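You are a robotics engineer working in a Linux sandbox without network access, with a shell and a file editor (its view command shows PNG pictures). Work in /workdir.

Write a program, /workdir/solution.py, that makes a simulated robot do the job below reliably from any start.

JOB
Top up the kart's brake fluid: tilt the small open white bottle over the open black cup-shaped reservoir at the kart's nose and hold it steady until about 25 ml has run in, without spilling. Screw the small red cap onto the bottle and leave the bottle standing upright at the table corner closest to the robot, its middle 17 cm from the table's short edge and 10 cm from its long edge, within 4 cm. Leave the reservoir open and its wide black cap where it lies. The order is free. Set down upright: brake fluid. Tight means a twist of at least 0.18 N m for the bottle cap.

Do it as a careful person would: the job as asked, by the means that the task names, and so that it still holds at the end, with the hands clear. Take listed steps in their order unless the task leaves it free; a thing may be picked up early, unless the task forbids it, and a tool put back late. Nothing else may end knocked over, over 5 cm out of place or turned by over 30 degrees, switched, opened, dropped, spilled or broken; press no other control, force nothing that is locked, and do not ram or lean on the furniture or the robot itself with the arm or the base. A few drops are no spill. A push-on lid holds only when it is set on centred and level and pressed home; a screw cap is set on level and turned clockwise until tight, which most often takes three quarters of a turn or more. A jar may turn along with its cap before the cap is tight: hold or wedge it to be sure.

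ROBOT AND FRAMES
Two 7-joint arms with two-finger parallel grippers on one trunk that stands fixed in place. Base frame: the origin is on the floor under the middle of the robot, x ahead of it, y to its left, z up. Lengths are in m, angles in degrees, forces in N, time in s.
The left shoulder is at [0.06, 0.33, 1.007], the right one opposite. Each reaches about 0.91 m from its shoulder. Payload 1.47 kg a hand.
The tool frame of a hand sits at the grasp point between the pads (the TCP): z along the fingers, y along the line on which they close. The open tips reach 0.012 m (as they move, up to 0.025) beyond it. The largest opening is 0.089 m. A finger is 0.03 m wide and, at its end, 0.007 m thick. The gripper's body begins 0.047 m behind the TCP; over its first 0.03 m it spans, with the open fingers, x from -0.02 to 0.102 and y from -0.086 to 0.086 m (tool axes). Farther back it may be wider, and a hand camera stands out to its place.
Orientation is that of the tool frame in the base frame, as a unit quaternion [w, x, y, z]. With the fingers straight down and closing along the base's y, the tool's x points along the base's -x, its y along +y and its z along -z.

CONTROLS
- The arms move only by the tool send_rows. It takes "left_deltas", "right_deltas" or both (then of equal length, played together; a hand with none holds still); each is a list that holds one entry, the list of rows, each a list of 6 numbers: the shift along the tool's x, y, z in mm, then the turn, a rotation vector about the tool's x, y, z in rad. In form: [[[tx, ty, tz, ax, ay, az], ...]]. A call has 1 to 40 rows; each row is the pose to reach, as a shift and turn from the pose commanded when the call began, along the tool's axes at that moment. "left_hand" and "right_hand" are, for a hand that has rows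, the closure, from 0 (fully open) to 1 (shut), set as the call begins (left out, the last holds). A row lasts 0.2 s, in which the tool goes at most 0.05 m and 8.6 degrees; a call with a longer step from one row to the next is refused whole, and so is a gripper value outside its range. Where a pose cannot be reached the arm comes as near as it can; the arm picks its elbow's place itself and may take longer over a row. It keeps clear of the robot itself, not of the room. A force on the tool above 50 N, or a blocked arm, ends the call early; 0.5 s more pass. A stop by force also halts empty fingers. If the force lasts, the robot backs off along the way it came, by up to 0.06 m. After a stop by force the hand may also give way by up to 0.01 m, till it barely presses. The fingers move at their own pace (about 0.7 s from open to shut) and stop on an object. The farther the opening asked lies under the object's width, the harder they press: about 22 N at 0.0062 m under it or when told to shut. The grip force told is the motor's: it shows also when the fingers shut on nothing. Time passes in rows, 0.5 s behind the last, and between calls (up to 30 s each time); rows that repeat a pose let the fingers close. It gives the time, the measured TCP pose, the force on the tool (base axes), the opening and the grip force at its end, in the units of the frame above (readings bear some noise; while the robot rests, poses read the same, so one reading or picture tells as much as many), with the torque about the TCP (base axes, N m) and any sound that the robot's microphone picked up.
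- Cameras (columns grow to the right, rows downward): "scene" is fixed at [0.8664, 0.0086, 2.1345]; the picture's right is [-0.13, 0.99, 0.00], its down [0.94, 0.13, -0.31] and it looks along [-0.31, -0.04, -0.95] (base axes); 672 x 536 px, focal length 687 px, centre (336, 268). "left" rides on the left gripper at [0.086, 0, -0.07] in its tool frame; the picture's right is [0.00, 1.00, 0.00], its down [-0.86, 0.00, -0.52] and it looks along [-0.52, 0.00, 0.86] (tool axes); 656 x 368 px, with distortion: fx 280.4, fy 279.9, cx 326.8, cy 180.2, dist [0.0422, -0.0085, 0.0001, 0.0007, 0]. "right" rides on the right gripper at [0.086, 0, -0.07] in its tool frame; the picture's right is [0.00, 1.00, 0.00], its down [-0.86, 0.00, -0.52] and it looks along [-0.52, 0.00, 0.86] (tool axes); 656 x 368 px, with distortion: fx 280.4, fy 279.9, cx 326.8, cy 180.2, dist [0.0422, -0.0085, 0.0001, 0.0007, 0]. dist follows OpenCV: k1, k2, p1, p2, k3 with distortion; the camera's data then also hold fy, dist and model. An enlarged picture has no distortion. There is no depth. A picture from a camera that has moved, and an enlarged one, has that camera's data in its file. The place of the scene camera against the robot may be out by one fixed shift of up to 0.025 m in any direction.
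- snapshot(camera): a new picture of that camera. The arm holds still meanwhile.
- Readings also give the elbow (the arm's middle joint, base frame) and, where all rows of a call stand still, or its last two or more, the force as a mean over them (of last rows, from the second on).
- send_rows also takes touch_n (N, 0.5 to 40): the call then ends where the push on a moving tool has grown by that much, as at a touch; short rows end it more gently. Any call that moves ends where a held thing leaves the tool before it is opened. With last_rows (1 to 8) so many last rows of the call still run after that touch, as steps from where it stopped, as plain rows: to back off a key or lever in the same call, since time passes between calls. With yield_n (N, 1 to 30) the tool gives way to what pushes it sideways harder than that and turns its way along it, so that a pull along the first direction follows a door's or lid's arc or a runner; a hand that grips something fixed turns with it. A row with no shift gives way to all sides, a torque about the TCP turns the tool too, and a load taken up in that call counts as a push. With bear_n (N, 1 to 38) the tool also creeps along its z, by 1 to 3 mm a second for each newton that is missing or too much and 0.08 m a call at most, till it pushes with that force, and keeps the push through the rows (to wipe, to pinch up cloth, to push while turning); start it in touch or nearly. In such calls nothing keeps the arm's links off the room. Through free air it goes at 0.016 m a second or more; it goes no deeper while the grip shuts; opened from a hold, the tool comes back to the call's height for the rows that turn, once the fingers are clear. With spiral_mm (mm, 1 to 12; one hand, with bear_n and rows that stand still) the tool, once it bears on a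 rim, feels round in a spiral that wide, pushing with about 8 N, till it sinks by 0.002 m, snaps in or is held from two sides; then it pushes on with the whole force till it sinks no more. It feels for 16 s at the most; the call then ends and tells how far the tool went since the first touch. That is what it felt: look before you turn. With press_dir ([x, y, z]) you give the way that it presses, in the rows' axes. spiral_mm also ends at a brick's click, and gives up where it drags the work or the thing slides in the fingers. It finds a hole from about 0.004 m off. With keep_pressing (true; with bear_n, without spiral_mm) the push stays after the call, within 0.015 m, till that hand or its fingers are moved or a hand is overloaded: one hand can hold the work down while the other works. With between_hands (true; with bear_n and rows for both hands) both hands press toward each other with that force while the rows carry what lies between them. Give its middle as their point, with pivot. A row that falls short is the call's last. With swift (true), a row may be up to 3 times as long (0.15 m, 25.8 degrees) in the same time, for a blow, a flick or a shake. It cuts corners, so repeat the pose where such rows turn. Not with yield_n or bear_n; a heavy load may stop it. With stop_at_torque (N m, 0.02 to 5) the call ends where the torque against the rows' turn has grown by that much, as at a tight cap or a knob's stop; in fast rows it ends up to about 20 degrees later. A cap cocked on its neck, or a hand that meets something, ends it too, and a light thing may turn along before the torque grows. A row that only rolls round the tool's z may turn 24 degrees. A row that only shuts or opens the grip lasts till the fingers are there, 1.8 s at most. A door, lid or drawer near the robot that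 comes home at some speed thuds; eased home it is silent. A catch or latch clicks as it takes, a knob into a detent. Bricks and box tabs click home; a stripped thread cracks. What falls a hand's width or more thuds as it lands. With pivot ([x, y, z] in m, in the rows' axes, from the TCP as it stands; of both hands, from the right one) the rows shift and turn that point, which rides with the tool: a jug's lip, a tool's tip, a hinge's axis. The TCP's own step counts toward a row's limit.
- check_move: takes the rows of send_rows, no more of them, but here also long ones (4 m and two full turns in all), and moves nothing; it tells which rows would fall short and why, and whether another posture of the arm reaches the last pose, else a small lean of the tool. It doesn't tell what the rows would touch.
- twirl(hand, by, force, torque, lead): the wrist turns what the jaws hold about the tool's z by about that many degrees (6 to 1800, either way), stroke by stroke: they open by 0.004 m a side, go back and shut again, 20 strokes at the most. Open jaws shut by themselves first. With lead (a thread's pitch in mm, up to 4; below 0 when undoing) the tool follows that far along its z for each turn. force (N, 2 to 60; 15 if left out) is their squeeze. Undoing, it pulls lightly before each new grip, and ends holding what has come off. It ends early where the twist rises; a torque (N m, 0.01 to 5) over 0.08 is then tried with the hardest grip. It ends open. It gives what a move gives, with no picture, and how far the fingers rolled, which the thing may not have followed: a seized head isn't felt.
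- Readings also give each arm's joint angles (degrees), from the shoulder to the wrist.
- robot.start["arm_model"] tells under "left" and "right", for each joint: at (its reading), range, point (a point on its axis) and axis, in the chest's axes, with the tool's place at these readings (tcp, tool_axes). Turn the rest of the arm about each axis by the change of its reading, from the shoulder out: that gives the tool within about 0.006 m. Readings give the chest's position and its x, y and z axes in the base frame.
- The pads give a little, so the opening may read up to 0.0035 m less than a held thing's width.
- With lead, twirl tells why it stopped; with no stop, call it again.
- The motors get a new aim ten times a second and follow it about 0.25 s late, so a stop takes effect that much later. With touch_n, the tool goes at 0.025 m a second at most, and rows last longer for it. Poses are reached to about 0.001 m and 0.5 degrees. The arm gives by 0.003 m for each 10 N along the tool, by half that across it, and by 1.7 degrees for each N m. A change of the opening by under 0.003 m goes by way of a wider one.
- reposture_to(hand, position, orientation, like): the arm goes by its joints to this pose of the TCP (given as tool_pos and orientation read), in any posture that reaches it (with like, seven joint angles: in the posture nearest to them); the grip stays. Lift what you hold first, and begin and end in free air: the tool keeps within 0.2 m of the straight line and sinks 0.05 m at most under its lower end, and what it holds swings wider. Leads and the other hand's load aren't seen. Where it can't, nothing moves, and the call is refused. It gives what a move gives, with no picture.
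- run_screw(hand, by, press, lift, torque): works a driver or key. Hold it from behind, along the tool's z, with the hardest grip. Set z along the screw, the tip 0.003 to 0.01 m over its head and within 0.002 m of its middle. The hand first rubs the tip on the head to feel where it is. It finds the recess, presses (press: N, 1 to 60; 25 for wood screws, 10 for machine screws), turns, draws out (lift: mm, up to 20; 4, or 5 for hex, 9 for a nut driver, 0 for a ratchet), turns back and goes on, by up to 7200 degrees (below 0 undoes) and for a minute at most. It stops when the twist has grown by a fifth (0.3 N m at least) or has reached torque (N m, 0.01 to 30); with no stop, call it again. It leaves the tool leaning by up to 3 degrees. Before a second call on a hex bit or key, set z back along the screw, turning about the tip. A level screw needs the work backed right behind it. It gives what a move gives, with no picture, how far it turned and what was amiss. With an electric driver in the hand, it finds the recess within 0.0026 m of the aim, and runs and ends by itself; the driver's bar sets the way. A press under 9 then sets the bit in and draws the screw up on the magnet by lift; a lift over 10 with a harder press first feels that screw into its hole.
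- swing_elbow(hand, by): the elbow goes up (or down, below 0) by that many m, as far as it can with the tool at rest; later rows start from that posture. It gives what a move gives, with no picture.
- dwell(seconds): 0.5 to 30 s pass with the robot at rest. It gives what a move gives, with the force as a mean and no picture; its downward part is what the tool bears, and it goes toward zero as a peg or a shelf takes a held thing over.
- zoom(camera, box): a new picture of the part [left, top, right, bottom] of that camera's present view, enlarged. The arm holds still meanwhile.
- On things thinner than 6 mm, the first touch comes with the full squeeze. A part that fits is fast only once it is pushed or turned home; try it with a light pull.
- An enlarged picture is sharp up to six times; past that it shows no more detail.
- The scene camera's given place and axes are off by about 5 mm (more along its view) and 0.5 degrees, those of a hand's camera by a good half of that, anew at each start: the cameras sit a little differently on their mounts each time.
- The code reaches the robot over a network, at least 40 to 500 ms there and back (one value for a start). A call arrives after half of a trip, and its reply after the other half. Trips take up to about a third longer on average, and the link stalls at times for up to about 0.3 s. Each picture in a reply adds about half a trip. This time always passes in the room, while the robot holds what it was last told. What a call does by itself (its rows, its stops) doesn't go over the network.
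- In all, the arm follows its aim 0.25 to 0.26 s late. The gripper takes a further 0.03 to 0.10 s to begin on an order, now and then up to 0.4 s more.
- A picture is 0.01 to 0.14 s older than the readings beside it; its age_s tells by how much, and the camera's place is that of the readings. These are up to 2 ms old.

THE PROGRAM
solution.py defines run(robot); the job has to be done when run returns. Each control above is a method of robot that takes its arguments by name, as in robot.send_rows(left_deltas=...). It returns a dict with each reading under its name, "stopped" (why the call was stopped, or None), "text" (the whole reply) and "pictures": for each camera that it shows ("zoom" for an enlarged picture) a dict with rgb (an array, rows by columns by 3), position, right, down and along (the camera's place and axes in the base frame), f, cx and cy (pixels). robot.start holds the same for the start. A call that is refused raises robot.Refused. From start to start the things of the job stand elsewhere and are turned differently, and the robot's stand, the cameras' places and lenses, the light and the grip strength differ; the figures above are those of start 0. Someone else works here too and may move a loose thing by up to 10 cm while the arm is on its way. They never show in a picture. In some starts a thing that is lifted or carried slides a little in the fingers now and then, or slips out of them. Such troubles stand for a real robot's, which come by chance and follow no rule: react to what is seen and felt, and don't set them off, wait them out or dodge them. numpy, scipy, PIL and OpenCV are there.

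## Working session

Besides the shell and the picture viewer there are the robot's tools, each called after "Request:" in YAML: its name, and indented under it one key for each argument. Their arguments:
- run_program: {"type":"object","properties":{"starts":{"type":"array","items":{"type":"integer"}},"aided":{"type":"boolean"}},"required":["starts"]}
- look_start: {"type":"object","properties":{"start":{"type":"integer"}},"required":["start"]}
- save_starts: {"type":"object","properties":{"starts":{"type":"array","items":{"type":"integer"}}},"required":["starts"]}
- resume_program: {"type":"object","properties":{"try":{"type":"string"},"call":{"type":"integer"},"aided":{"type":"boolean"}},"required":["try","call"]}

Start 0 reads:
t: 0.0
left_tool_pos: [0.4337, 0.33, 1.2296]
left_orientation: [0.0, 0.0, 1.0, 0.0]
left_force: [-0.2, 0.2, 0.0]
left_wrist_torque: [0.03, -0.02, 0.01]
left_opening: 0.089
left_grip_force: 0.0
left_joint angles: [82.8, -28.9, -52.7, 83.8, -24.6, 112.7, -156.1]
left_elbow: [0.086, 0.446, 1.2797]
right_tool_pos: [0.327, -0.3298, 1.2295]
right_orientation: [0.0, 0.0, 1.0, 0.0]
right_force: [0.4, 0.1, 0.4]
right_wrist_torque: [0.03, 0.01, 0.03]
right_opening: 0.0887
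right_grip_force: 0.1
right_joint angles: [-66.6, -42.4, 30.2, 98.8, 22.5, 117.6, 147.5]
right_elbow: [0.0218, -0.1711, 1.2544]
chest position: [-0.0002, -0.0, 1.0069]
chest axes: [[1.0, 0.0, 0.0], [0.0, 1.0, 0.0], [0.0, 0.0, 1.0]]
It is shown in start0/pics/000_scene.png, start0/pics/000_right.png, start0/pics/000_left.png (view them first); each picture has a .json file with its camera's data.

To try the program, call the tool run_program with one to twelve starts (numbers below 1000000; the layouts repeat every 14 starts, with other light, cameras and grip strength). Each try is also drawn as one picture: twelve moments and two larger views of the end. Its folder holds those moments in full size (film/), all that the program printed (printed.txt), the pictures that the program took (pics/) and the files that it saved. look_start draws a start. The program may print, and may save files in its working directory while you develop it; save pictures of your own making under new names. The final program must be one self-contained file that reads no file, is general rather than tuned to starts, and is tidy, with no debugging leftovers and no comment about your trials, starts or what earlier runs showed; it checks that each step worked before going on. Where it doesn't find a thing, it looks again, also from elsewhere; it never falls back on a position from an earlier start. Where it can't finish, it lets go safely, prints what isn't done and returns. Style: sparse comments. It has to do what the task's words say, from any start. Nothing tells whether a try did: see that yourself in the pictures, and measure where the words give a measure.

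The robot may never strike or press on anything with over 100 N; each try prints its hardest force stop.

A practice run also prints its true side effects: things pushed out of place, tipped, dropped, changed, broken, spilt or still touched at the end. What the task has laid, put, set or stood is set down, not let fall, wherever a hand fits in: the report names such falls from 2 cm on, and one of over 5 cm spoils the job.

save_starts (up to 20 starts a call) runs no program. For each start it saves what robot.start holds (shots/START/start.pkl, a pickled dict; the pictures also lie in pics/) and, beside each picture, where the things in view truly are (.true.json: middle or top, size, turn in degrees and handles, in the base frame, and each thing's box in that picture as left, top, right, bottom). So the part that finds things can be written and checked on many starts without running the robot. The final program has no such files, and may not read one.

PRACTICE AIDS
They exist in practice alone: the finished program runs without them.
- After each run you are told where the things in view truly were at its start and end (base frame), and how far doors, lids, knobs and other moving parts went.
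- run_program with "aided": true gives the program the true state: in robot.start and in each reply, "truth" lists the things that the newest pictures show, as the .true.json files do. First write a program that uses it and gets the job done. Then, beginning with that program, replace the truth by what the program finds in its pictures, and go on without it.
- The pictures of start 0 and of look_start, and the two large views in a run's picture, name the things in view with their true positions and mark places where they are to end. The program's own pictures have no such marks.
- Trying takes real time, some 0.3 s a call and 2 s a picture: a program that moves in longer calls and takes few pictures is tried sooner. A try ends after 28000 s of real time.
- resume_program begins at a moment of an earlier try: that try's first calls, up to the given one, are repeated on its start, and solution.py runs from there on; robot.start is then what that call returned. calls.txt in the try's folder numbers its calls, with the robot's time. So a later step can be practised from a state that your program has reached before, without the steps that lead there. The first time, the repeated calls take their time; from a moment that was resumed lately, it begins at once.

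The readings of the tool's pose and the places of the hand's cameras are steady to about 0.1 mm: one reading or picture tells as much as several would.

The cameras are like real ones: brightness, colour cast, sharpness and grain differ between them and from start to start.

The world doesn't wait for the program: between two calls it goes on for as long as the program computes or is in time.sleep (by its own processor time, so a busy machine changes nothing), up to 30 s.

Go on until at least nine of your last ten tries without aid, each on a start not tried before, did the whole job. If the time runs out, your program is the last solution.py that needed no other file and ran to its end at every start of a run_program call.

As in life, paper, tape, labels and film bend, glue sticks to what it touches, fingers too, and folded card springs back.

```bash
cd /workdir; ls -laR . | head -50; cat start0/pics/*.json; nproc; free -g; python3 -c "import cv2, numpy, scipy; print(cv2.__version__, numpy.__version__, scipy.__version__)"
```

```text
.:
total 16
drwxr-xr-x  4 agent agent 4096 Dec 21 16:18 .
drwxr-xr-x 22 root  root  4096 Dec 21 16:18 ..
drwxr-xr-x  2 agent agent 4096 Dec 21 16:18 pics
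drwxr-xr-x  3 agent agent 4096 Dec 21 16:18 start0

./pics:
total 8
drwxr-xr-x 2 agent agent 4096 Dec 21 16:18 .
drwxr-xr-x 4 agent agent 4096 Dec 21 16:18 ..

./start0:
total 12
drwxr-xr-x 3 agent agent 4096 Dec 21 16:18 .
drwxr-xr-x 4 agent agent 4096 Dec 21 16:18 ..
drwxr-xr-x 2 agent agent 4096 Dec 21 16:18 pics

./start0/pics:
total 1084
drwxr-xr-x 2 agent agent   4096 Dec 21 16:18 .
drwxr-xr-x 3 agent agent   4096 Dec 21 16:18 ..
-rw-r--r-- 1 agent agent    273 Jan  1  1970 000_left.json
-rw-r--r-- 1 agent agent 291679 Jan  1  1970 000_left.png
-rw-r--r-- 1 agent agent    272 Jan  1  1970 000_right.json
-rw-r--r-- 1 agent agent 326199 Jan  1  1970 000_right.png
-rw-r--r-- 1 agent agent    197 Jan  1  1970 000_scene.json
-rw-r--r-- 1 agent agent 463495 Jan  1  1970 000_scene.png
{"position": [0.3476, 0.3297, 1.2987], "right": [-0.0001, 1.0, 0.0001], "down": [0.8556, 0.0001, 0.5177], "along": [0.5177, 0.0001, -0.8556], "f": 280.4, "cx": 326.8, "cy": 180.2, "fy": 279.9, "dist": [0.0422, -0.0085, 0.0001, 0.0007, 0], "model": "radial", "age_s": 0.045}{"position": [0.2412, -0.3301, 1.2992], "right": [-0.0003, 1.0, 0.0004], "down": [0.8557, -0.0, 0.5174], "along": [0.5174, 0.0005, -0.8557], "f": 280.4, "cx": 326.8, "cy": 180.2, "fy": 279.9, "dist": [0.0422, -0.0085, 0.0001, 0.0007, 0], "model": "radial", "age_s": 0.027}{"position": [0.8664, 0.0086, 2.1345], "right": [-0.1336, 0.991, 0.0], "down": [0.9417, 0.1269, -0.3116], "along": [-0.3088, -0.0416, -0.9502], "f": 686.6, "cx": 336.0, "cy": 268.0, "age_s": 0.103}2
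               total        used        free      shared  buff/cache   available
Mem:               3           0           3           0           0           3
Swap:              0           0           0
4.12.0 2.3.5 1.16.1
```

View /workdir/start0/pics/000_scene.png

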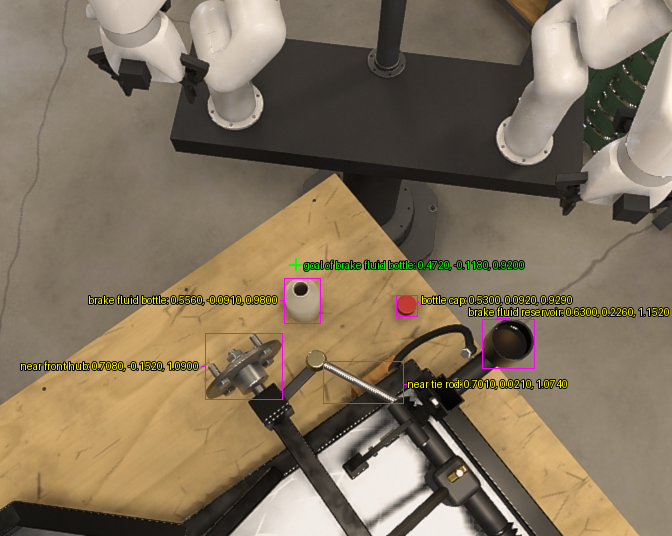

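View /workdir/start0/pics/000_right.png

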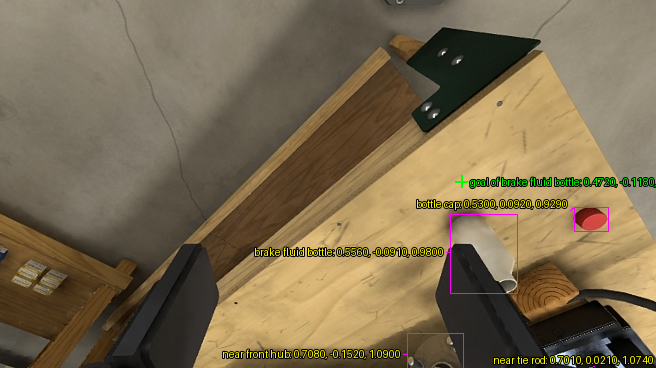

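View /workdir/start0/pics/000_left.png

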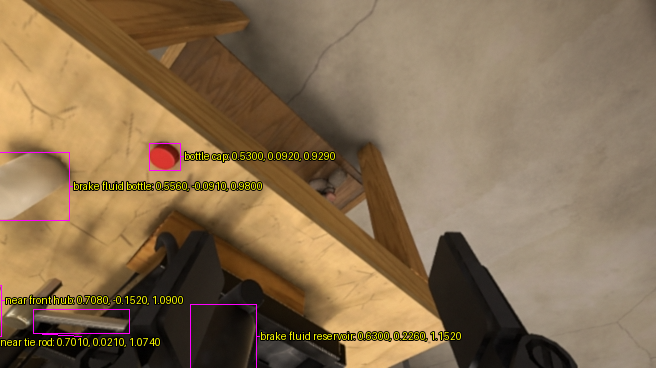

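Request:
save_starts:
  starts: [0,1,2,3,4,5,6,7,8,9,10,11,12,13,14,15,16,17,18,19]

```text
shots/0: start.pkl, pics/000_scene.true.json, pics/000_right.true.json, pics/000_left.true.json
shots/1: start.pkl, pics/000_scene.true.json, pics/000_right.true.json, pics/000_left.true.json
shots/2: start.pkl, pics/000_scene.true.json, pics/000_right.true.json, pics/000_left.true.json
shots/3: start.pkl, pics/000_scene.true.json, pics/000_right.true.json, pics/000_left.true.json
shots/4: start.pkl, pics/000_scene.true.json, pics/000_right.true.json, pics/000_left.true.json
shots/5: start.pkl, pics/000_scene.true.json, pics/000_right.true.json, pics/000_left.true.json
shots/6: start.pkl, pics/000_scene.true.json, pics/000_right.true.json, pics/000_left.true.json
shots/7: start.pkl, pics/000_scene.true.json, pics/000_right.true.json, pics/000_left.true.json
shots/8: start.pkl, pics/000_scene.true.json, pics/000_right.true.json, pics/000_left.true.json
shots/9: start.pkl, pics/000_scene.true.json, pics/000_right.true.json, pics/000_left.true.json
shots/10: start.pkl, pics/000_scene.true.json, pics/000_right.true.json, pics/000_left.true.json
shots/11: start.pkl, pics/000_scene.true.json, pics/000_right.true.json, pics/000_left.true.json
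shots/12: start.pkl, pics/000_scene.true.json, pics/000_right.true.json, pics/000_left.true.json
shots/13: start.pkl, pics/000_scene.true.json, pics/000_right.true.json, pics/000_left.true.json
shots/14: start.pkl, pics/000_scene.true.json, pics/000_right.true.json, pics/000_left.true.json
shots/15: start.pkl, pics/000_scene.true.json, pics/000_right.true.json, pics/000_left.true.json
shots/16: start.pkl, pics/000_scene.true.json, pics/000_right.true.json, pics/000_left.true.json
shots/17: start.pkl, pics/000_scene.true.json, pics/000_right.true.json, pics/000_left.true.json
shots/18: start.pkl, pics/000_scene.true.json, pics/000_right.true.json, pics/000_left.true.json
shots/19: start.pkl, pics/000_scene.true.json, pics/000_right.true.json, pics/000_left.true.json
```

```bash
cd /workdir; ls shots/0 shots/0/pics; cat shots/0/pics/*.true.json; python3 -c "
import pickle
s=pickle.load(open('shots/0/start.pkl','rb'))
for k,v in s.items():
    if k=='pictures':
        for c,p in v.items():
            print(c,{a:(b if a!='rgb' else b.shape) for a,b in p.items()})
    else: print(k,repr(v))
"
```

```text
shots/0:
pics
start.pkl

shots/0/pics:
000_left.json
000_left.png
000_left.true.json
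000_right.json
000_right.png
000_right.true.json
000_scene.json
000_scene.png
000_scene.true.json
{"time_s": 0.0, "things": [{"name": "brake fluid bottle", "centre": [0.556, -0.091, 0.98], "size": [0.06, 0.059, 0.12], "yaw": 40.0, "tilt": 0, "foot_top_z": [0.92, 1.04], "box": [-15, 152, 69, 220]}, {"name": "brake fluid reservoir", "centre": [0.63, 0.226, 1.152], "size": [0.06, 0.06, 0.062], "yaw": -45.0, "tilt": 0, "foot_top_z": [1.121, 1.183], "box": [190, 304, 256, 371]}, {"name": "build table front strip", "top": [0.651, -0.297, 0.92], "size": [0.6, 0.16], "yaw": -45.0}, {"name": "bottle cap", "centre": [0.53, 0.092, 0.929], "size": [0.035, 0.035, 0.018], "yaw": -45.0, "tilt": 0, "foot_top_z": [0.92, 0.938], "box": [149, 143, 180, 170]}, {"name": "near tie rod", "centre": [0.701, 0.021, 1.074], "moves": "turns", "axis": [0.0, 0.0, 1.0], "pivot": [0.725, 0.088, 1.07], "now": -0.0, "shut_open": [-20.0, 20.0], "box": [33, 309, 129, 333]}, {"name": "near front hub", "centre": [0.708, -0.152, 1.09], "handles": [[0.721, -0.191, 1.127]], "moves": "turns", "axis": [-0.71, -0.71, 0.0], "pivot": [0.709, -0.151, 1.09], "now": -0.0, "shut_open": [0.0, 360.0], "box": [-16, 285, 1, 336]}]}{"time_s": 0.0, "things": [{"name": "brake fluid bottle", "centre": [0.556, -0.091, 0.98], "size": [0.06, 0.059, 0.12], "yaw": 40.0, "tilt": 0, "foot_top_z": [0.92, 1.04], "box": [450, 214, 517, 293]}, {"name": "brake fluid reservoir", "centre": [0.63, 0.226, 1.152], "size": [0.06, 0.06, 0.062], "yaw": -45.0, "tilt": 0, "foot_top_z": [1.121, 1.183]}, {"name": "build table front strip", "top": [0.651, -0.297, 0.92], "size": [0.6, 0.16], "yaw": -45.0}, {"name": "bottle cap", "centre": [0.53, 0.092, 0.929], "size": [0.035, 0.035, 0.018], "yaw": -45.0, "tilt": 0, "foot_top_z": [0.92, 0.938], "box": [574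, 207, 608, 231]}, {"name": "near tie rod", "centre": [0.701, 0.021, 1.074], "moves": "turns", "axis": [0.0, 0.0, 1.0], "pivot": [0.725, 0.088, 1.07], "now": -0.0, "shut_open": [-20.0, 20.0], "box": [580, 370, 609, 375]}, {"name": "near front hub", "centre": [0.708, -0.152, 1.09], "handles": [[0.721, -0.191, 1.127]], "moves": "turns", "axis": [-0.71, -0.71, 0.0], "pivot": [0.709, -0.151, 1.09], "now": -0.0, "shut_open": [0.0, 360.0], "box": [407, 333, 463, 371]}]}{"time_s": 0.0, "things": [{"name": "brake fluid bottle", "centre": [0.556, -0.091, 0.98], "size": [0.06, 0.059, 0.12], "yaw": 40.0, "tilt": 0, "foot_top_z": [0.92, 1.04], "box": [284, 278, 320, 323]}, {"name": "brake fluid reservoir", "centre": [0.63, 0.226, 1.152], "size": [0.06, 0.06, 0.062], "yaw": -45.0, "tilt": 0, "foot_top_z": [1.121, 1.183], "box": [482, 319, 534, 368]}, {"name": "build table front strip", "top": [0.651, -0.297, 0.92], "size": [0.6, 0.16], "yaw": -45.0}, {"name": "bottle cap", "centre": [0.53, 0.092, 0.929], "size": [0.035, 0.035, 0.018], "yaw": -45.0, "tilt": 0, "foot_top_z": [0.92, 0.938], "box": [396, 295, 417, 316]}, {"name": "near tie rod", "centre": [0.701, 0.021, 1.074], "moves": "turns", "axis": [0.0, 0.0, 1.0], "pivot": [0.725, 0.088, 1.07], "now": -0.0, "shut_open": [-20.0, 20.0], "box": [323, 361, 403, 403]}, {"name": "near front hub", "centre": [0.708, -0.152, 1.09], "handles": [[0.721, -0.191, 1.127]], "moves": "turns", "axis": [-0.71, -0.71, 0.0], "pivot": [0.709, -0.151, 1.09], "now": -0.0, "shut_open": [0.0, 360.0], "box": [205, 333, 282, 399]}]}stopped None
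text 't: 0.0\nleft_tool_pos: [0.4337, 0.33, 1.2296]\nleft_orientation: [0.0, 0.0, 1.0, 0.0]\nleft_force: [-0.2, 0.2, 0.0]\nleft_wrist_torque: [0.03, -0.02, 0.01]\nleft_opening: 0.089\nleft_grip_force: 0.0\nleft_joint angles: [82.8, -28.9, -52.7, 83.8, -24.6, 112.7, -156.1]\nleft_elbow: [0.086, 0.446, 1.2797]\nright_tool_pos: [0.327, -0.3298, 1.2295]\nright_orientation: [0.0, 0.0, 1.0, 0.0]\nright_force: [0.4, 0.1, 0.4]\nright_wrist_torque: [0.03, 0.01, 0.03]\nright_opening: 0.0887\nright_grip_force: 0.1\nright_joint angles: [-66.6, -42.4, 30.2, 98.8, 22.5, 117.6, 147.5]\nright_elbow: [0.0218, -0.1711, 1.2544]\nchest position: [-0.0002, -0.0, 1.0069]\nchest axes: [[1.0, 0.0, 0.0], [0.0, 1.0, 0.0], [0.0, 0.0, 1.0]]'
t 0.0
left_tool_pos [0.4337, 0.33, 1.2296]
left_orientation [0.0, 0.0, 1.0, 0.0]
left_force [-0.2, 0.2, 0.0]
left_wrist_torque [0.03, -0.02, 0.01]
left_opening 0.089
left_grip_force 0.0
left_joint angles [82.8, -28.9, -52.7, 83.8, -24.6, 112.7, -156.1]
left_elbow [0.086, 0.446, 1.2797]
right_tool_pos [0.327, -0.3298, 1.2295]
right_orientation [0.0, 0.0, 1.0, 0.0]
right_force [0.4, 0.1, 0.4]
right_wrist_torque [0.03, 0.01, 0.03]
right_opening 0.0887
right_grip_force 0.1
right_joint angles [-66.6, -42.4, 30.2, 98.8, 22.5, 117.6, 147.5]
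right_elbow [0.0218, -0.1711, 1.2544]
chest position [-0.0002, -0.0, 1.0069]
chest axes [[1.0, 0.0, 0.0], [0.0, 1.0, 0.0], [0.0, 0.0, 1.0]]
scene {'position': array([0.8664, 0.0086, 2.1345]), 'right': array([-0.1336,  0.991 ,  0.    ]), 'down': array([ 0.9417,  0.1269, -0.3116]), 'along': array([-0.3088, -0.0416, -0.9502]), 'f': 686.6, 'cx': 336.0, 'cy': 268.0, 'age_s': 0.103, 'rgb': (536, 672, 3)}
right {'position': array([ 0.2412, -0.3301,  1.2992]), 'right': array([-3.e-04,  1.e+00,  4.e-04]), 'down': array([ 0.8557, -0.    ,  0.5174]), 'along': array([ 5.174e-01,  5.000e-04, -8.557e-01]), 'f': 280.4, 'cx': 326.8, 'cy': 180.2, 'fy': 279.9, 'dist': array([ 0.0422, -0.0085,  0.0001,  0.0007,  0.    ]), 'model': 'radial', 'age_s': 0.027, 'rgb': (368, 656, 3)}
left {'position': array([0.3476, 0.3297, 1.2987]), 'right': array([-1.e-04,  1.e+00,  1.e-04]), 'down': array([8.556e-01, 1.000e-04, 5.177e-01]), 'along': array([ 5.177e-01,  1.000e-04, -8.556e-01]), 'f': 280.4, 'cx': 326.8, 'cy': 180.2, 'fy': 279.9, 'dist': array([ 0.0422, -0.0085,  0.0001,  0.0007,  0.    ]), 'model': 'radial', 'age_s': 0.045, 'rgb': (368, 656, 3)}
arm_model {'left': {'at': [82.81, -28.88, -52.65, 83.76, -24.6, 112.72, -156.14], 'range': [[-175.0, 175.0], [-116.0, 118.0], [-175.0, 175.0], [-3.0, 181.0], [-175.0, 175.0], [-95.0, 178.0], [-175.0, 175.0]], 'point': [[0.06, 0.33, 0.0], [0.06, 0.33, 0.0], [0.0423, 0.4704, 0.2566], [0.0872, 0.448, 0.2719], [0.3642, 0.3608, 0.4693], [0.3642, 0.3608, 0.4693], [0.4338, 0.33, 0.3723]], 'axis': [[0.0, 0.0, -1.0], [0.9921, 0.1252, 0.0], [0.0605, -0.4792, -0.8756], [0.5147, 0.7666, -0.384], [-0.8436, 0.3729, -0.3864], [0.4043, 0.9146, 0.0], [-0.0002, 0.0001, 1.0]], 'slides': [False, False, False, False, False, False, False], 'tcp': [0.4338, 0.33, 0.2225], 'tool_axes':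 [[-1.0, -0.0002, -0.0002], [-0.0002, 1.0, -0.0001], [0.0002, -0.0001, -1.0]]}, 'right': {'at': [-66.57, -42.38, 30.16, 98.75, 22.48, 117.63, 147.51], 'range': [[-175.0, 175.0], [-116.0, 118.0], [-175.0, 175.0], [-3.0, 181.0], [-175.0, 175.0], [-95.0, 178.0], [-175.0, 175.0]], 'point': [[0.06, -0.33, 0.0], [0.06, -0.33, 0.0], [-0.0185, -0.1488, 0.2164], [0.019, -0.1691, 0.247], [0.2629, -0.2892, 0.4693], [0.2629, -0.2892, 0.4693], [0.327, -0.33, 0.3723]], 'axis': [[0.0, 0.0, 1.0], [0.9176, 0.3976, 0.0], [-0.268, 0.6185, 0.7387], [0.6458, 0.6843, -0.3387], [0.7474, -0.4759, 0.4636], [0.537, 0.8436, 0.0001], [-0.0001, 0.0001, -1.0]], 'slides': [False, False, False, False, False, False, False], 'tcp': [0.327, -0.33, 0.2225], 'tool_axes': [[-1.0, -0.0001, 0.0001], [-0.0001, 1.0, 0.0001], [-0.0001, 0.0001, -1.0]]}}
```

```bash
cd /workdir; mkdir -p view; python3 -c "
import pickle, numpy as np, cv2
for name,rng in (('a',range(0,6)),('b',range(6,12)),('c',range(12,18))):
    ims=[]
    for i in rng:
        s=pickle.load(open(f'shots/{i}/start.pkl','rb'))
        im=s['pictures']['scene']['rgb'].copy()
        cv2.putText(im,str(i),(10,30),0,1,(255,0,0),2)
        ims.append(im)
    g=np.vstack([np.hstack(ims[:3]),np.hstack(ims[3:])])
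    cv2.imwrite(f'view/scenes_{name}.png',g[:,:,::-1])
"
```

```text
(no output)
```

View /workdir/view/scenes_a.png

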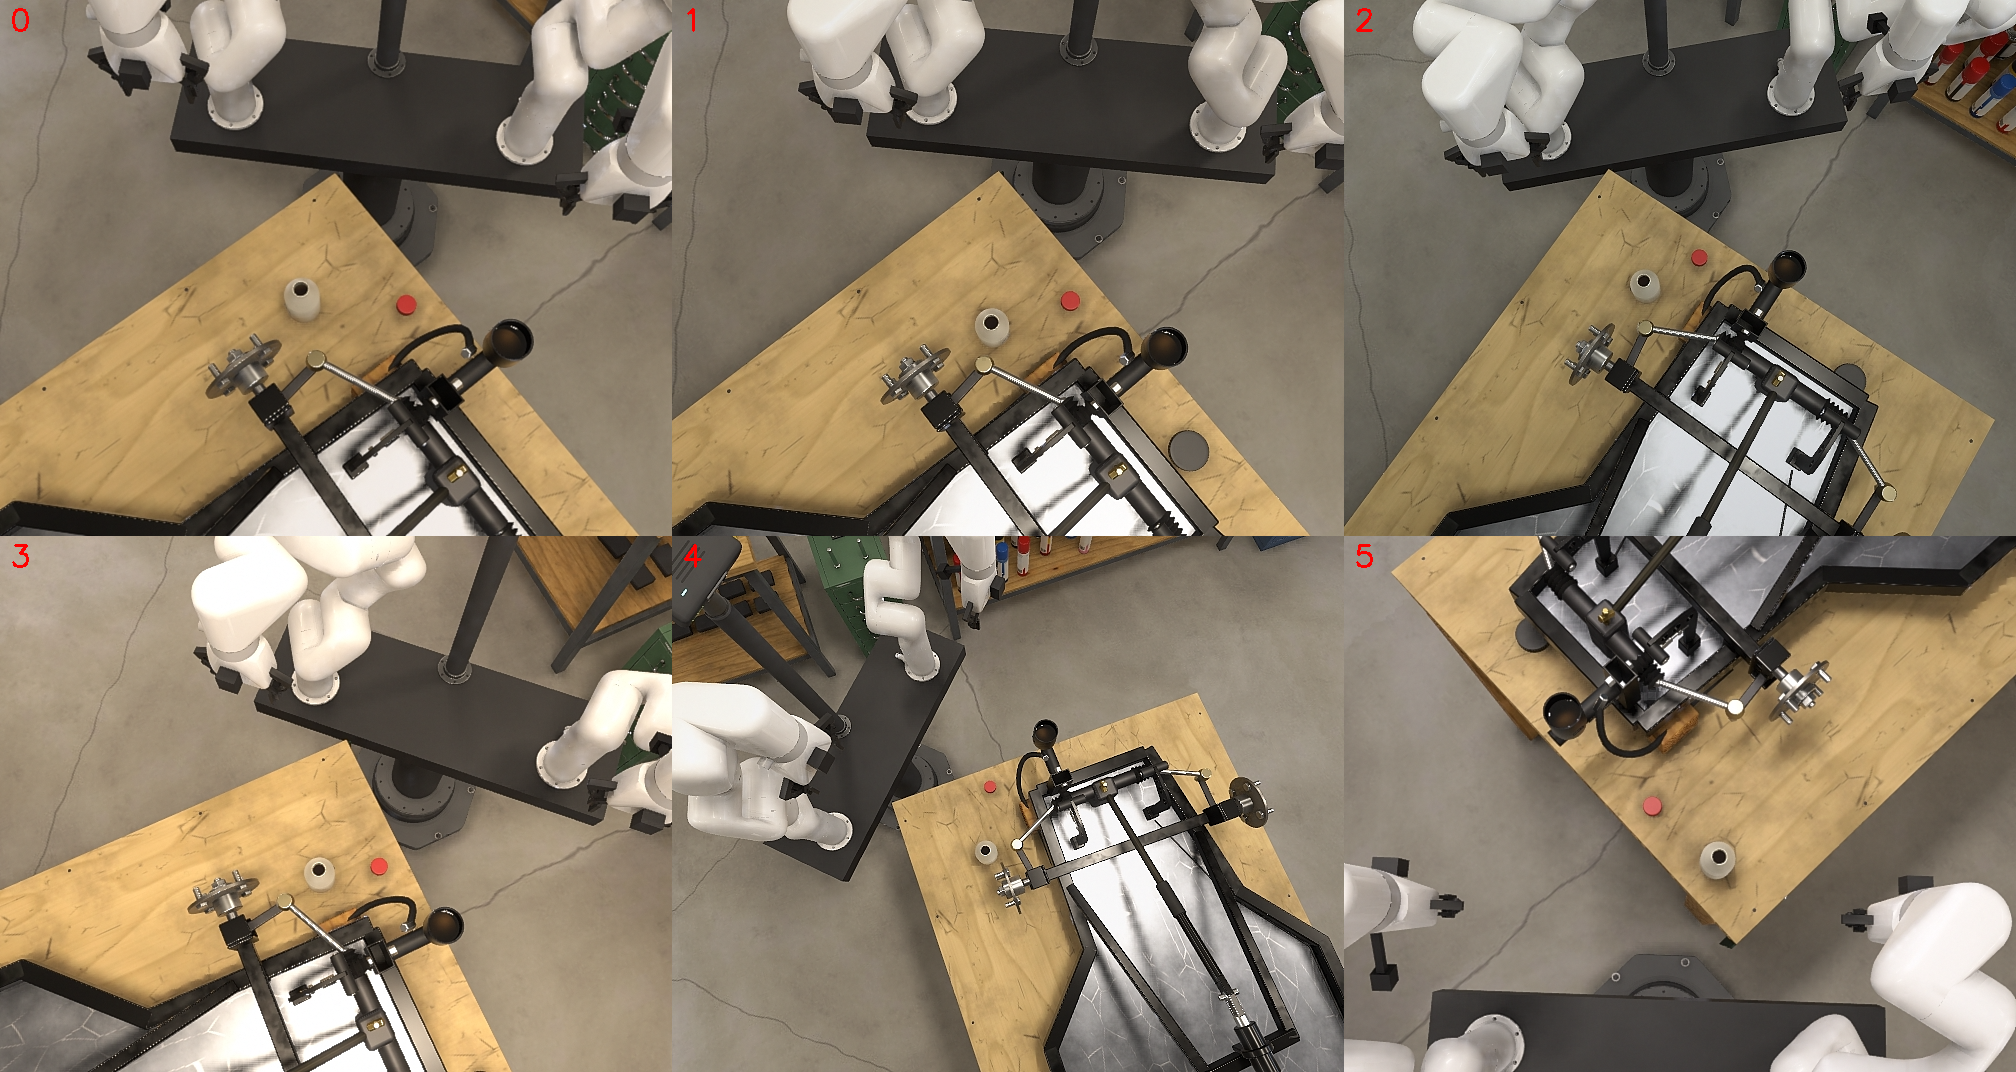

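View /workdir/view/scenes_b.png

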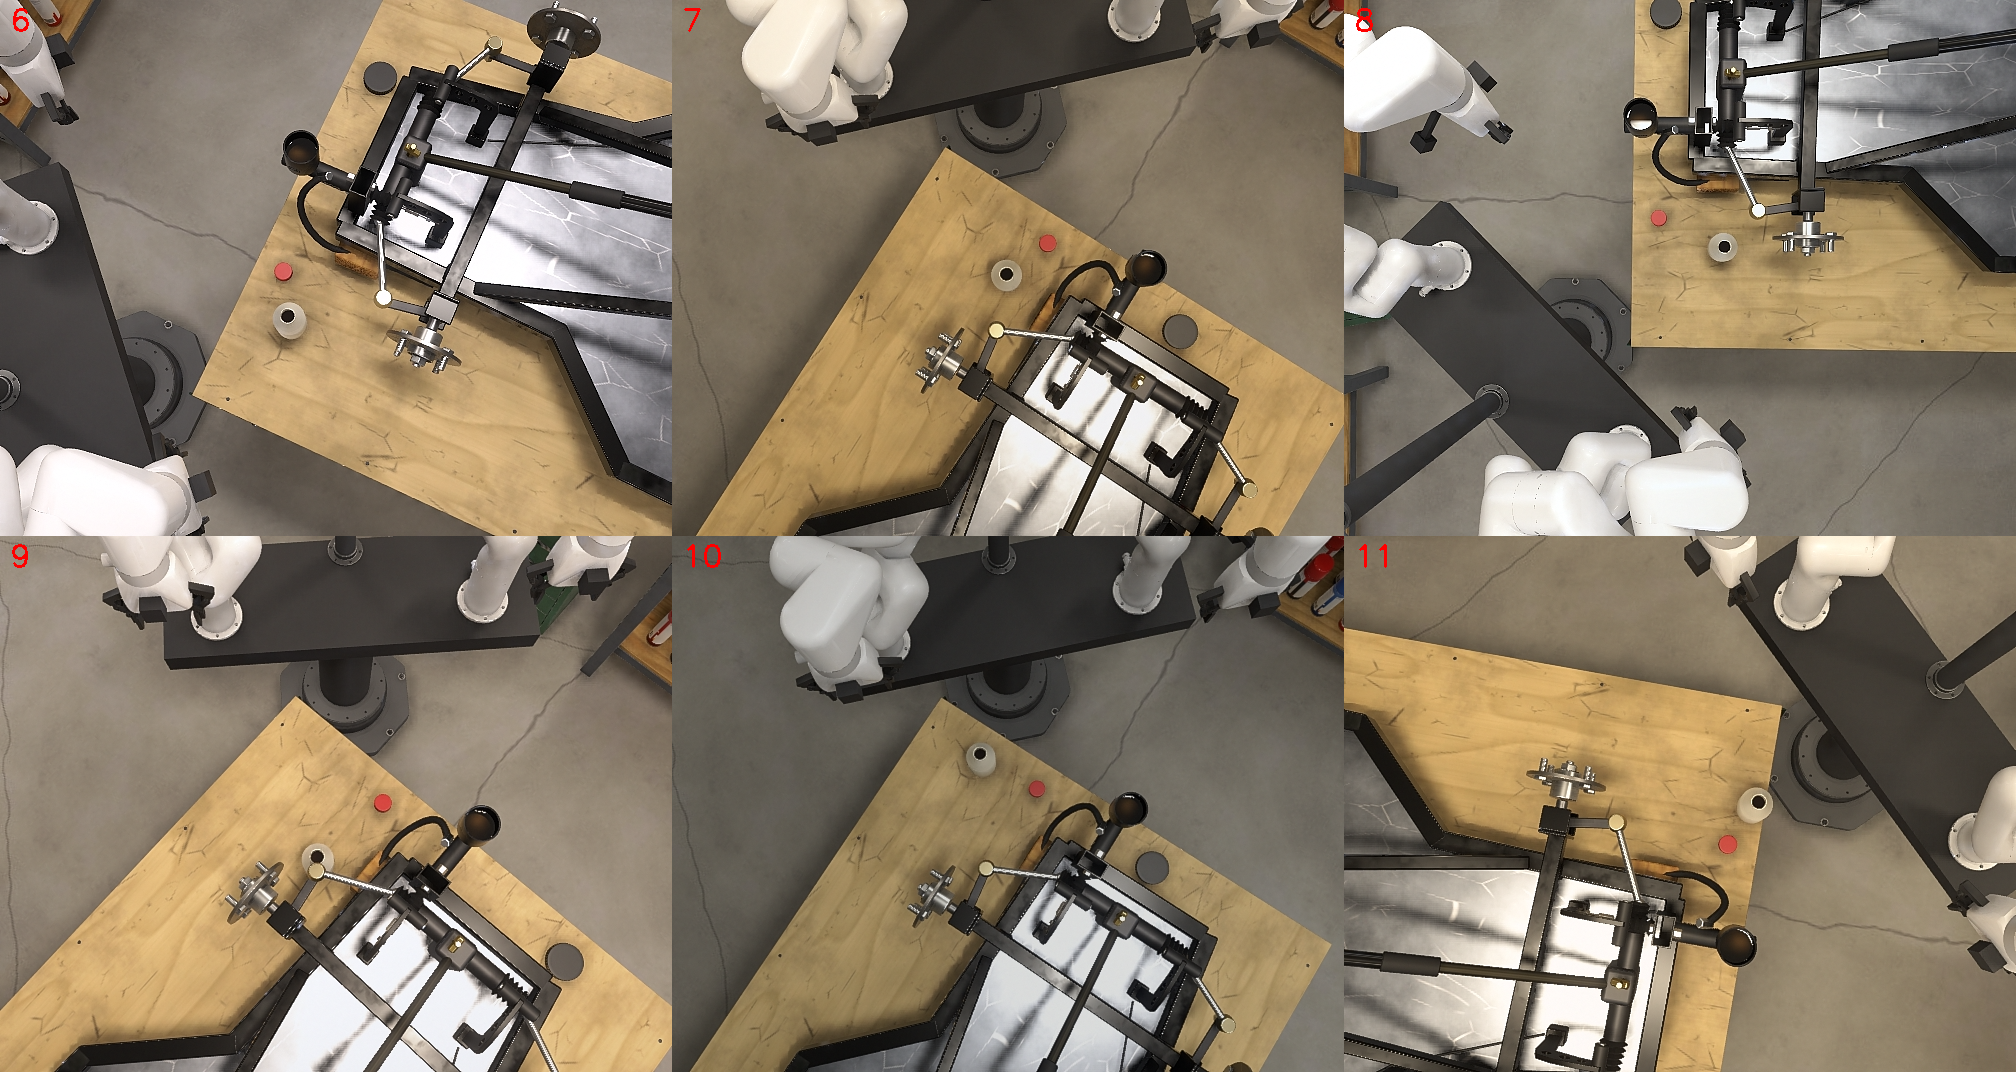

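```bash
cd /workdir; python3 -c "
import pickle, json, numpy as np
for i in range(20):
    s=pickle.load(open(f'shots/{i}/start.pkl','rb'))
    t={}
    for c in ('scene','left','right'):
        for th in json.load(open(f'shots/{i}/pics/000_{c}.true.json'))['things']: t[th['name']]=th
    print(i, 'cam',s['pictures']['scene']['position'], s['pictures']['scene']['f'],'chest',s['chest position'], 'L',s['left_tool_pos'],'R',s['right_tool_pos'])
    for n,th in t.items():
        print('    ',n, th.get('centre',th.get('top')), th.get('size'), th.get('yaw'))
" | grep -v 'tie rod\|front hub'
```

```text
0 cam [0.8664 0.0086 2.1345] 686.6 chest [-0.0002, -0.0, 1.0069] L [0.4337, 0.33, 1.2296] R [0.327, -0.3298, 1.2295]
     brake fluid bottle [0.556, -0.091, 0.98] [0.06, 0.059, 0.12] 40.0
     brake fluid reservoir [0.63, 0.226, 1.152] [0.06, 0.06, 0.062] -45.0
     build table front strip [0.651, -0.297, 0.92] [0.6, 0.16] -45.0
     bottle cap [0.53, 0.092, 0.929] [0.035, 0.035, 0.018] -45.0
1 cam [ 0.7704 -0.0458  2.214 ] 689.6 chest [0.0001, 0.0001, 1.0071] L [0.3269, 0.3299, 1.2292] R [0.3271, -0.3303, 1.2292]
     brake fluid bottle [0.601, -0.116, 0.98] [0.06, 0.059, 0.12] 147.0
     brake fluid reservoir [0.63, 0.155, 1.152] [0.06, 0.06, 0.062] -45.0
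     build table front strip [0.651, -0.368, 0.92] [0.6, 0.16] -45.0
2 cam [ 0.7619 -0.1173  2.2168] 590.0 chest [0.0001, -0.0001, 1.007] L [0.3273, 0.3303, 1.2294] R [0.327, -0.3301, 1.2295]
     brake fluid bottle [0.543, -0.141, 0.98] [0.06, 0.059, 0.12] -16.0
     brake fluid reservoir [0.595, 0.12, 1.152] [0.06, 0.06, 0.062] -45.0
     build table front strip [0.615, -0.403, 0.92] [0.6, 0.16] -45.0
     near front spindle [0.691, -0.192, 1.076] None None
3 cam [ 0.734  -0.015   2.2099] 608.4 chest [0.0, -0.0002, 1.0069] L [0.3272, 0.3303, 1.2291] R [0.3272, -0.3301, 1.2292]
     brake fluid bottle [0.56, -0.12, 0.98] [0.06, 0.059, 0.12] -113.0
     brake fluid reservoir [0.595, 0.12, 1.152] [0.06, 0.06, 0.062] -45.0
     build table front strip [0.615, -0.403, 0.92] [0.6, 0.16] -45.0
     near front spindle [0.691, -0.192, 1.076] None None
4 cam [ 0.6671 -0.2702  2.2324] 447.7 chest [0.0, 0.0001, 1.0071] L [0.3269, 0.3303, 1.2297] R [0.2476, -0.2032, 1.3918]
     brake fluid bottle [0.571, -0.197, 0.98] [0.06, 0.059, 0.12] -75.0
     brake fluid reservoir [0.595, 0.12, 1.152] [0.06, 0.06, 0.062] -45.0
     build table front strip [0.615, -0.403, 0.92] [0.6, 0.16] -45.0
5 cam [ 0.3104 -0.0424  2.2067] 688.0 chest [-0.0, -0.0001, 1.0068] L [0.3274, 0.3305, 1.2293] R [0.3271, -0.3301, 1.2293]
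     brake fluid bottle [0.429, -0.1, 0.98] [0.06, 0.059, 0.12] -26.0
     brake fluid reservoir [0.63, 0.155, 1.152] [0.06, 0.06, 0.062] -45.0
     build table front strip [0.651, -0.368, 0.92] [0.6, 0.16] -45.0
6 cam [ 0.564  -0.288   2.2602] 676.3 chest [0.0, -0.0, 1.0068] L [0.3273, 0.3303, 1.2292] R [0.327, -0.33, 1.2293]
     brake fluid bottle [0.545, -0.117, 0.98] [0.06, 0.059, 0.12] 78.0
     brake fluid reservoir [0.665, 0.12, 1.152] [0.06, 0.06, 0.062] -45.0
     build table front strip [0.686, -0.403, 0.92] [0.6, 0.16] -45.0
7 cam [ 0.6883 -0.1259  2.2576] 633.8 chest [-0.0001, 0.0, 1.0072] L [0.3273, 0.3302, 1.2293] R [0.327, -0.3301, 1.2293]
     brake fluid bottle [0.614, -0.112, 0.98] [0.06, 0.059, 0.12] 114.0
     brake fluid reservoir [0.665, 0.12, 1.152] [0.06, 0.06, 0.062] -45.0
     build table front strip [0.686, -0.403, 0.92] [0.6, 0.16] -45.0
8 cam [ 0.5073 -0.0854  2.2036] 565.2 chest [0.0002, -0.0001, 1.0072] L [0.4336, 0.3299, 1.2295] R [0.3268, -0.33, 1.2294]
     brake fluid bottle [0.583, -0.124, 0.98] [0.06, 0.059, 0.12] 32.0
     brake fluid reservoir [0.63, 0.155, 1.152] [0.06, 0.06, 0.062] -45.0
     build table front strip [0.651, -0.368, 0.92] [0.6, 0.16] -45.0
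     bottle cap [0.53, 0.021, 0.929] [0.035, 0.035, 0.018] -45.0
9 cam [ 0.8822 -0.0883  2.2216] 647.6 chest [0.0, -0.0001, 1.007] L [0.3271, 0.33, 1.2296] R [0.327, -0.3299, 1.2294]
     brake fluid bottle [0.716, -0.116, 0.98] [0.06, 0.059, 0.12] -168.0
     brake fluid reservoir [0.701, 0.155, 1.152] [0.06, 0.06, 0.062] -45.0
     build table front strip [0.721, -0.368, 0.92] [0.6, 0.16] -45.0
10 cam [ 0.6826 -0.1538  2.2571] 607.0 chest [-0.0002, -0.0001, 1.007] L [0.327, 0.33, 1.2296] R [0.327, -0.33, 1.2294]
     brake fluid bottle [0.45, -0.154, 0.98] [0.06, 0.059, 0.12] 29.0
     brake fluid reservoir [0.63, 0.084, 1.152] [0.06, 0.06, 0.062] -45.0
     build table front strip [0.651, -0.438, 0.92] [0.6, 0.16] -45.0
     near front spindle [0.726, -0.228, 1.076] None None
11 cam [0.6374 0.0146 2.2248] 673.0 chest [0.0, 0.0001, 1.007] L [0.3268, 0.3301, 1.2297] R [0.327, -0.3299, 1.2293]
     brake fluid bottle [0.451, -0.01, 0.98] [0.06, 0.059, 0.12] -144.0
     brake fluid reservoir [0.63, 0.155, 1.152] [0.06, 0.06, 0.062] -45.0
     build table front strip [0.651, -0.368, 0.92] [0.6, 0.16] -45.0
12 cam [ 0.4036 -0.0492  2.2261] 652.6 chest [-0.0, -0.0, 1.0072] L [0.3268, 0.3298, 1.2296] R [0.3269, -0.33, 1.2294]
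     brake fluid bottle [0.479, -0.035, 0.98] [0.06, 0.059, 0.12] -24.0
     brake fluid reservoir [0.63, 0.155, 1.152] [0.06, 0.06, 0.062] -45.0
     build table front strip [0.651, -0.368, 0.92] [0.6, 0.16] -45.0
13 cam [ 0.7807 -0.2201  2.2172] 446.6 chest [-0.0001, 0.0001, 1.0071] L [0.327, 0.3301, 1.2291] R [0.327, -0.3302, 1.2292]
     brake fluid bottle [0.588, -0.126, 0.98] [0.06, 0.059, 0.12] -14.0
     brake fluid reservoir [0.63, 0.155, 1.152] [0.06, 0.06, 0.062] -45.0
     build table front strip [0.651, -0.368, 0.92] [0.6, 0.16] -45.0
14 cam [ 0.7548 -0.1108  2.2031] 503.5 chest [0.0001, -0.0, 1.0072] L [0.3274, 0.3303, 1.2294] R [0.3272, -0.3302, 1.2293]
     brake fluid bottle [0.556, -0.091, 0.98] [0.06, 0.059, 0.12] 40.0
     brake fluid reservoir [0.63, 0.226, 1.152] [0.06, 0.06, 0.062] -45.0
     build table front strip [0.651, -0.297, 0.92] [0.6, 0.16] -45.0
     bottle cap [0.53, 0.092, 0.929] [0.035, 0.035, 0.018] -45.0
15 cam [0.6172 0.0578 2.2176] 736.3 chest [0.0, 0.0001, 1.007] L [0.3272, 0.3304, 1.2294] R [0.3271, -0.3303, 1.2293]
     brake fluid bottle [0.601, -0.116, 0.98] [0.06, 0.059, 0.12] 147.0
     brake fluid reservoir [0.63, 0.155, 1.152] [0.06, 0.06, 0.062] -45.0
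     build table front strip [0.651, -0.368, 0.92] [0.6, 0.16] -45.0
16 cam [ 0.6375 -0.0762  2.2335] 662.1 chest [-0.0, 0.0001, 1.007] L [0.327, 0.3297, 1.2296] R [0.3272, -0.3299, 1.2296]
     brake fluid bottle [0.543, -0.141, 0.98] [0.06, 0.059, 0.12] -16.0
     brake fluid reservoir [0.595, 0.12, 1.152] [0.06, 0.06, 0.062] -45.0
     build table front strip [0.615, -0.403, 0.92] [0.6, 0.16] -45.0
     near front spindle [0.691, -0.192, 1.076] None None
17 cam [ 0.7507 -0.196   2.1971] 474.5 chest [-0.0001, 0.0, 1.0068] L [0.4337, 0.3299, 1.2296] R [0.3269, -0.3301, 1.2295]
     brake fluid bottle [0.56, -0.12, 0.98] [0.06, 0.059, 0.12] -113.0
     brake fluid reservoir [0.595, 0.12, 1.152] [0.06, 0.06, 0.062] -45.0
     build table front strip [0.615, -0.403, 0.92] [0.6, 0.16] -45.0
     near front spindle [0.691, -0.192, 1.076] None None
18 cam [ 0.4987 -0.0848  2.2389] 649.0 chest [0.0, -0.0, 1.0069] L [0.3269, 0.33, 1.2294] R [0.3269, -0.3301, 1.2295]
     brake fluid bottle [0.571, -0.197, 0.98] [0.06, 0.059, 0.12] -75.0
     brake fluid reservoir [0.595, 0.12, 1.152] [0.06, 0.06, 0.062] -45.0
     build table front strip [0.615, -0.403, 0.92] [0.6, 0.16] -45.0
     near front spindle [0.691, -0.192, 1.076] None None
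19 cam [ 0.2373 -0.1949  2.1925] 646.5 chest [0.0, -0.0, 1.0069] L [0.3271, 0.3301, 1.2293] R [0.3272, -0.33, 1.2292]
     brake fluid bottle [0.429, -0.1, 0.98] [0.06, 0.059, 0.12] -26.0
     brake fluid reservoir [0.63, 0.155, 1.152] [0.06, 0.06, 0.062] -45.0
     build table front strip [0.651, -0.368, 0.92] [0.6, 0.16] -45.0
```

Request:
look_start:
  start: 9

```text
t: 0.0
left_tool_pos: [0.3271, 0.33, 1.2296]
left_orientation: [0.0, 0.0, 1.0, 0.0]
left_force: [0.0, -0.3, 0.8]
left_wrist_torque: [0.01, 0.01, 0.01]
left_opening: 0.0887
left_grip_force: 0.1
left_joint angles: [67.9, -42.9, -30.5, 98.6, -23.0, 118.0, -146.7]
left_elbow: [0.0214, 0.4942, 1.2517]
right_tool_pos: [0.327, -0.3299, 1.2294]
right_orientation: [0.0, 0.0, 1.0, 0.0]
right_force: [-0.1, 0.6, -0.5]
right_wrist_torque: [-0.01, -0.02, 0.03]
right_opening: 0.0887
right_grip_force: 0.2
right_joint angles: [-66.6, -42.4, 30.2, 98.8, 22.5, 117.6, 147.5]
right_elbow: [0.0224, -0.1706, 1.2554]
chest position: [0.0, -0.0001, 1.007]
chest axes: [[1.0, 0.0, 0.0], [0.0, 1.0, 0.0], [0.0, 0.0, 1.0]]
pictures: runs/002_start9/pics/000_scene.png, runs/002_start9/pics/000_right.png, runs/002_start9/pics/000_left.png
```

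```bash
cd /workdir; cat > solution.py <<'EOF'
import numpy as np, pickle
def proj(c,p):
    d=np.array(p)-c['position']
    return c['cx']+c['f']*d@c['right']/(d@c['along']), c['cy']+c['f']*d@c['down']/(d@c['along'])
def run(robot):
    s=robot.start
    print(s.keys())
    print(s.get('truth'))
    c=s['pictures']['scene']
    print([m for m in dir(robot) if not m.startswith('_')])
    for p in ([0.556,-0.091,0.98],[0.63,0.226,1.16],[0.53,0.092,0.93]):
        u,v=proj(c,p)
        r=robot.zoom(camera='scene',box=[int(u-56),int(v-45),int(u+56),int(v+45)])
        print({k:(v if k!='pictures' else {c:{a:(b if a!='rgb' else b.shape) for a,b in q.items()} for c,q in v.items()}) for k,v in r.items()})
    r=robot.zoom(camera='right',box=[430,190,630,310])
    print({c:{a:(b if a!='rgb' else b.shape) for a,b in q.items()} for c,q in r['pictures'].items()})
    for d in (0.5,2,10,30):
        for k in range(4):
            r=robot.dwell(seconds=d)
            print(d,r['t'],r['left_force'],r['right_force'],r['left_wrist_torque'],r['right_wrist_torque'])
    print(r['text'])
    r=robot.send_rows(right_deltas=[[[0,0,-10,0,0,0]]])
    print(r['text'], r['pictures'].keys())
    r=robot.check_move(right_deltas=[[[0,0,-10,0,0,0],[-900,0,0,0,0,0]]])
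    print(r)
EOF
```

```text
(no output)
```

Request:
run_program:
  starts: [0]
  aided: true

```text
start 0: the program ran to its end; ended at 186 s after 22 calls; force stops 0; side effects: none; picture: runs/003_start0/film.png
truly, at the start (base frame, m): brake fluid bottle middle [0.556, -0.091, 0.98], turned 40.0 degrees; brake fluid reservoir middle [0.63, 0.226, 1.152], turned -45.0 degrees; build table front strip top [0.651, -0.297, 0.92], turned -45.0 degrees; bottle cap middle [0.53, 0.092, 0.929], turned -45.0 degrees; near tie rod middle [0.701, 0.021, 1.074], turned to -0.0 degrees (shut -20.0, open 20.0); near front hub middle [0.708, -0.152, 1.09], turned to -0.0 degrees (shut 0.0, open 360.0)
truly, at the end (base frame, m): brake fluid bottle middle [0.556, -0.091, 0.98], turned 40.0 degrees; brake fluid reservoir middle [0.63, 0.226, 1.152], turned -45.0 degrees; build table front strip top [0.651, -0.297, 0.92], turned -45.0 degrees; bottle cap middle [0.53, 0.092, 0.929], turned -45.0 degrees; near tie rod middle [0.701, 0.021, 1.074], turned to -0.0 degrees (shut -20.0, open 20.0); near front hub middle [0.708, -0.152, 1.09], turned to -0.0 degrees (shut 0.0, open 360.0)
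truly, parts that move: near tie rod turns from -20 (shut) to 20 (open) degrees: -0 at the start, -0 to -0 on the way, -0 at the end; near front hub turns from 0 (shut) to 360 (open) degrees: -0 at the start, -0 to -0 on the way, -0 at the end
8, 1.2295]
right_orientation: [0.0, 0.0, 1.0, 0.0]
right_force: [-0.5, 0.2, -0.1]
right_mean force: [-0.03, 0.04, -0.03]
right_wrist_torque: [-0.02, 0.02, 0.02]
right_opening: 0.0887
right_grip_force: 0.1
right_joint angles: [-66.6, -42.4, 30.2, 98.8, 22.5, 117.6, 147.5]
right_elbow: [0.0218, -0.1711, 1.2544]
chest position: [-0.0002, -0.0, 1.0069]
chest axes: [[1.0, 0.0, 0.0], [0.0, 1.0, 0.0], [0.0, 0.0, 1.0]]
t: 185.8
left_tool_pos: [0.4338, 0.3301, 1.2296]
left_orientation: [0.0, 0.0, 1.0, 0.0]
left_force: [0.1, 0.1, 0.1]
left_wrist_torque: [0.01, -0.02, -0.01]
left_opening: 0.089
left_grip_force: 0.0
left_joint angles: [82.8, -28.9, -52.6, 83.8, -24.6, 112.7, -156.1]
left_elbow: [0.086, 0.446, 1.2797]
right_tool_pos: [0.3289, -0.3301, 1.2398]
right_orientation: [0.0, 0.0, 1.0, -0.001]
right_force: [0.5, -0.1, -0.6]
right_wrist_torque: [0.01, 0.06, -0.02]
right_opening: 0.0887
right_grip_force: 0.1
right_joint angles: [-67.0, -40.8, 30.5, 95.9, 22.2, 118.8, 148.2]
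right_elbow: [0.0242, -0.1756, 1.2585]
right joints allow a turn about the tool's z of: [70.0, -360.0]
chest position: [-0.0002, -0.0, 1.0069]
chest axes: [[1.0, 0.0, -0.0001], [0.0, 1.0, 0.0], [0.0001, 0.0, 1.0]] dict_keys([])
{'stopped': None, 'text': 'right hand would fall short: row 2 (row 2: the arm is stretched; short by 0.661 m and 0.0 degrees; no clear posture reaches the last pose from here)', 'right hand would fall short': 'row 2 (row 2: the arm is stretched; short by 0.661 m and 0.0 degrees; no clear posture reaches the last pose from here)', 'truth': [{'name': 'brake fluid bottle', 'centre': [0.556, -0.091, 0.98], 'size': [0.06, 0.059, 0.12], 'yaw': 40.0, 'tilt': 0, 'foot_top_z': [0.92, 1.04]}, {'name': 'brake fluid reservoir', 'centre': [0.63, 0.226, 1.152], 'size': [0.06, 0.06, 0.062], 'yaw': -45.0, 'tilt': 0, 'foot_top_z': [1.121, 1.183]}, {'name': 'build table front strip', 'top': [0.651, -0.297, 0.92], 'size': [0.6, 0.16], 'yaw': -45.0}, {'name': 'bottle cap', 'centre': [0.53, 0.092, 0.929], 'size': [0.035, 0.035, 0.018], 'yaw': -45.0, 'tilt': 0, 'foot_top_z': [0.92, 0.938]}, {'name': 'near tie rod', 'centre': [0.701, 0.021, 1.074], 'moves': 'turns', 'axis': [0.0, 0.0, 1.0], 'pivot': [0.725, 0.088, 1.07], 'now': -0.0, 'shut_open': [-20.0, 20.0]}, {'name': 'near front hub', 'centre': [0.708, -0.152, 1.09], 'handles': [[0.721, -0.191, 1.127]], 'moves': 'turns', 'axis': [-0.71, -0.71, 0.0], 'pivot': [0.709, -0.151, 1.09], 'now': -0.0, 'shut_open': [0.0, 360.0]}], 'pictures': {}}
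```

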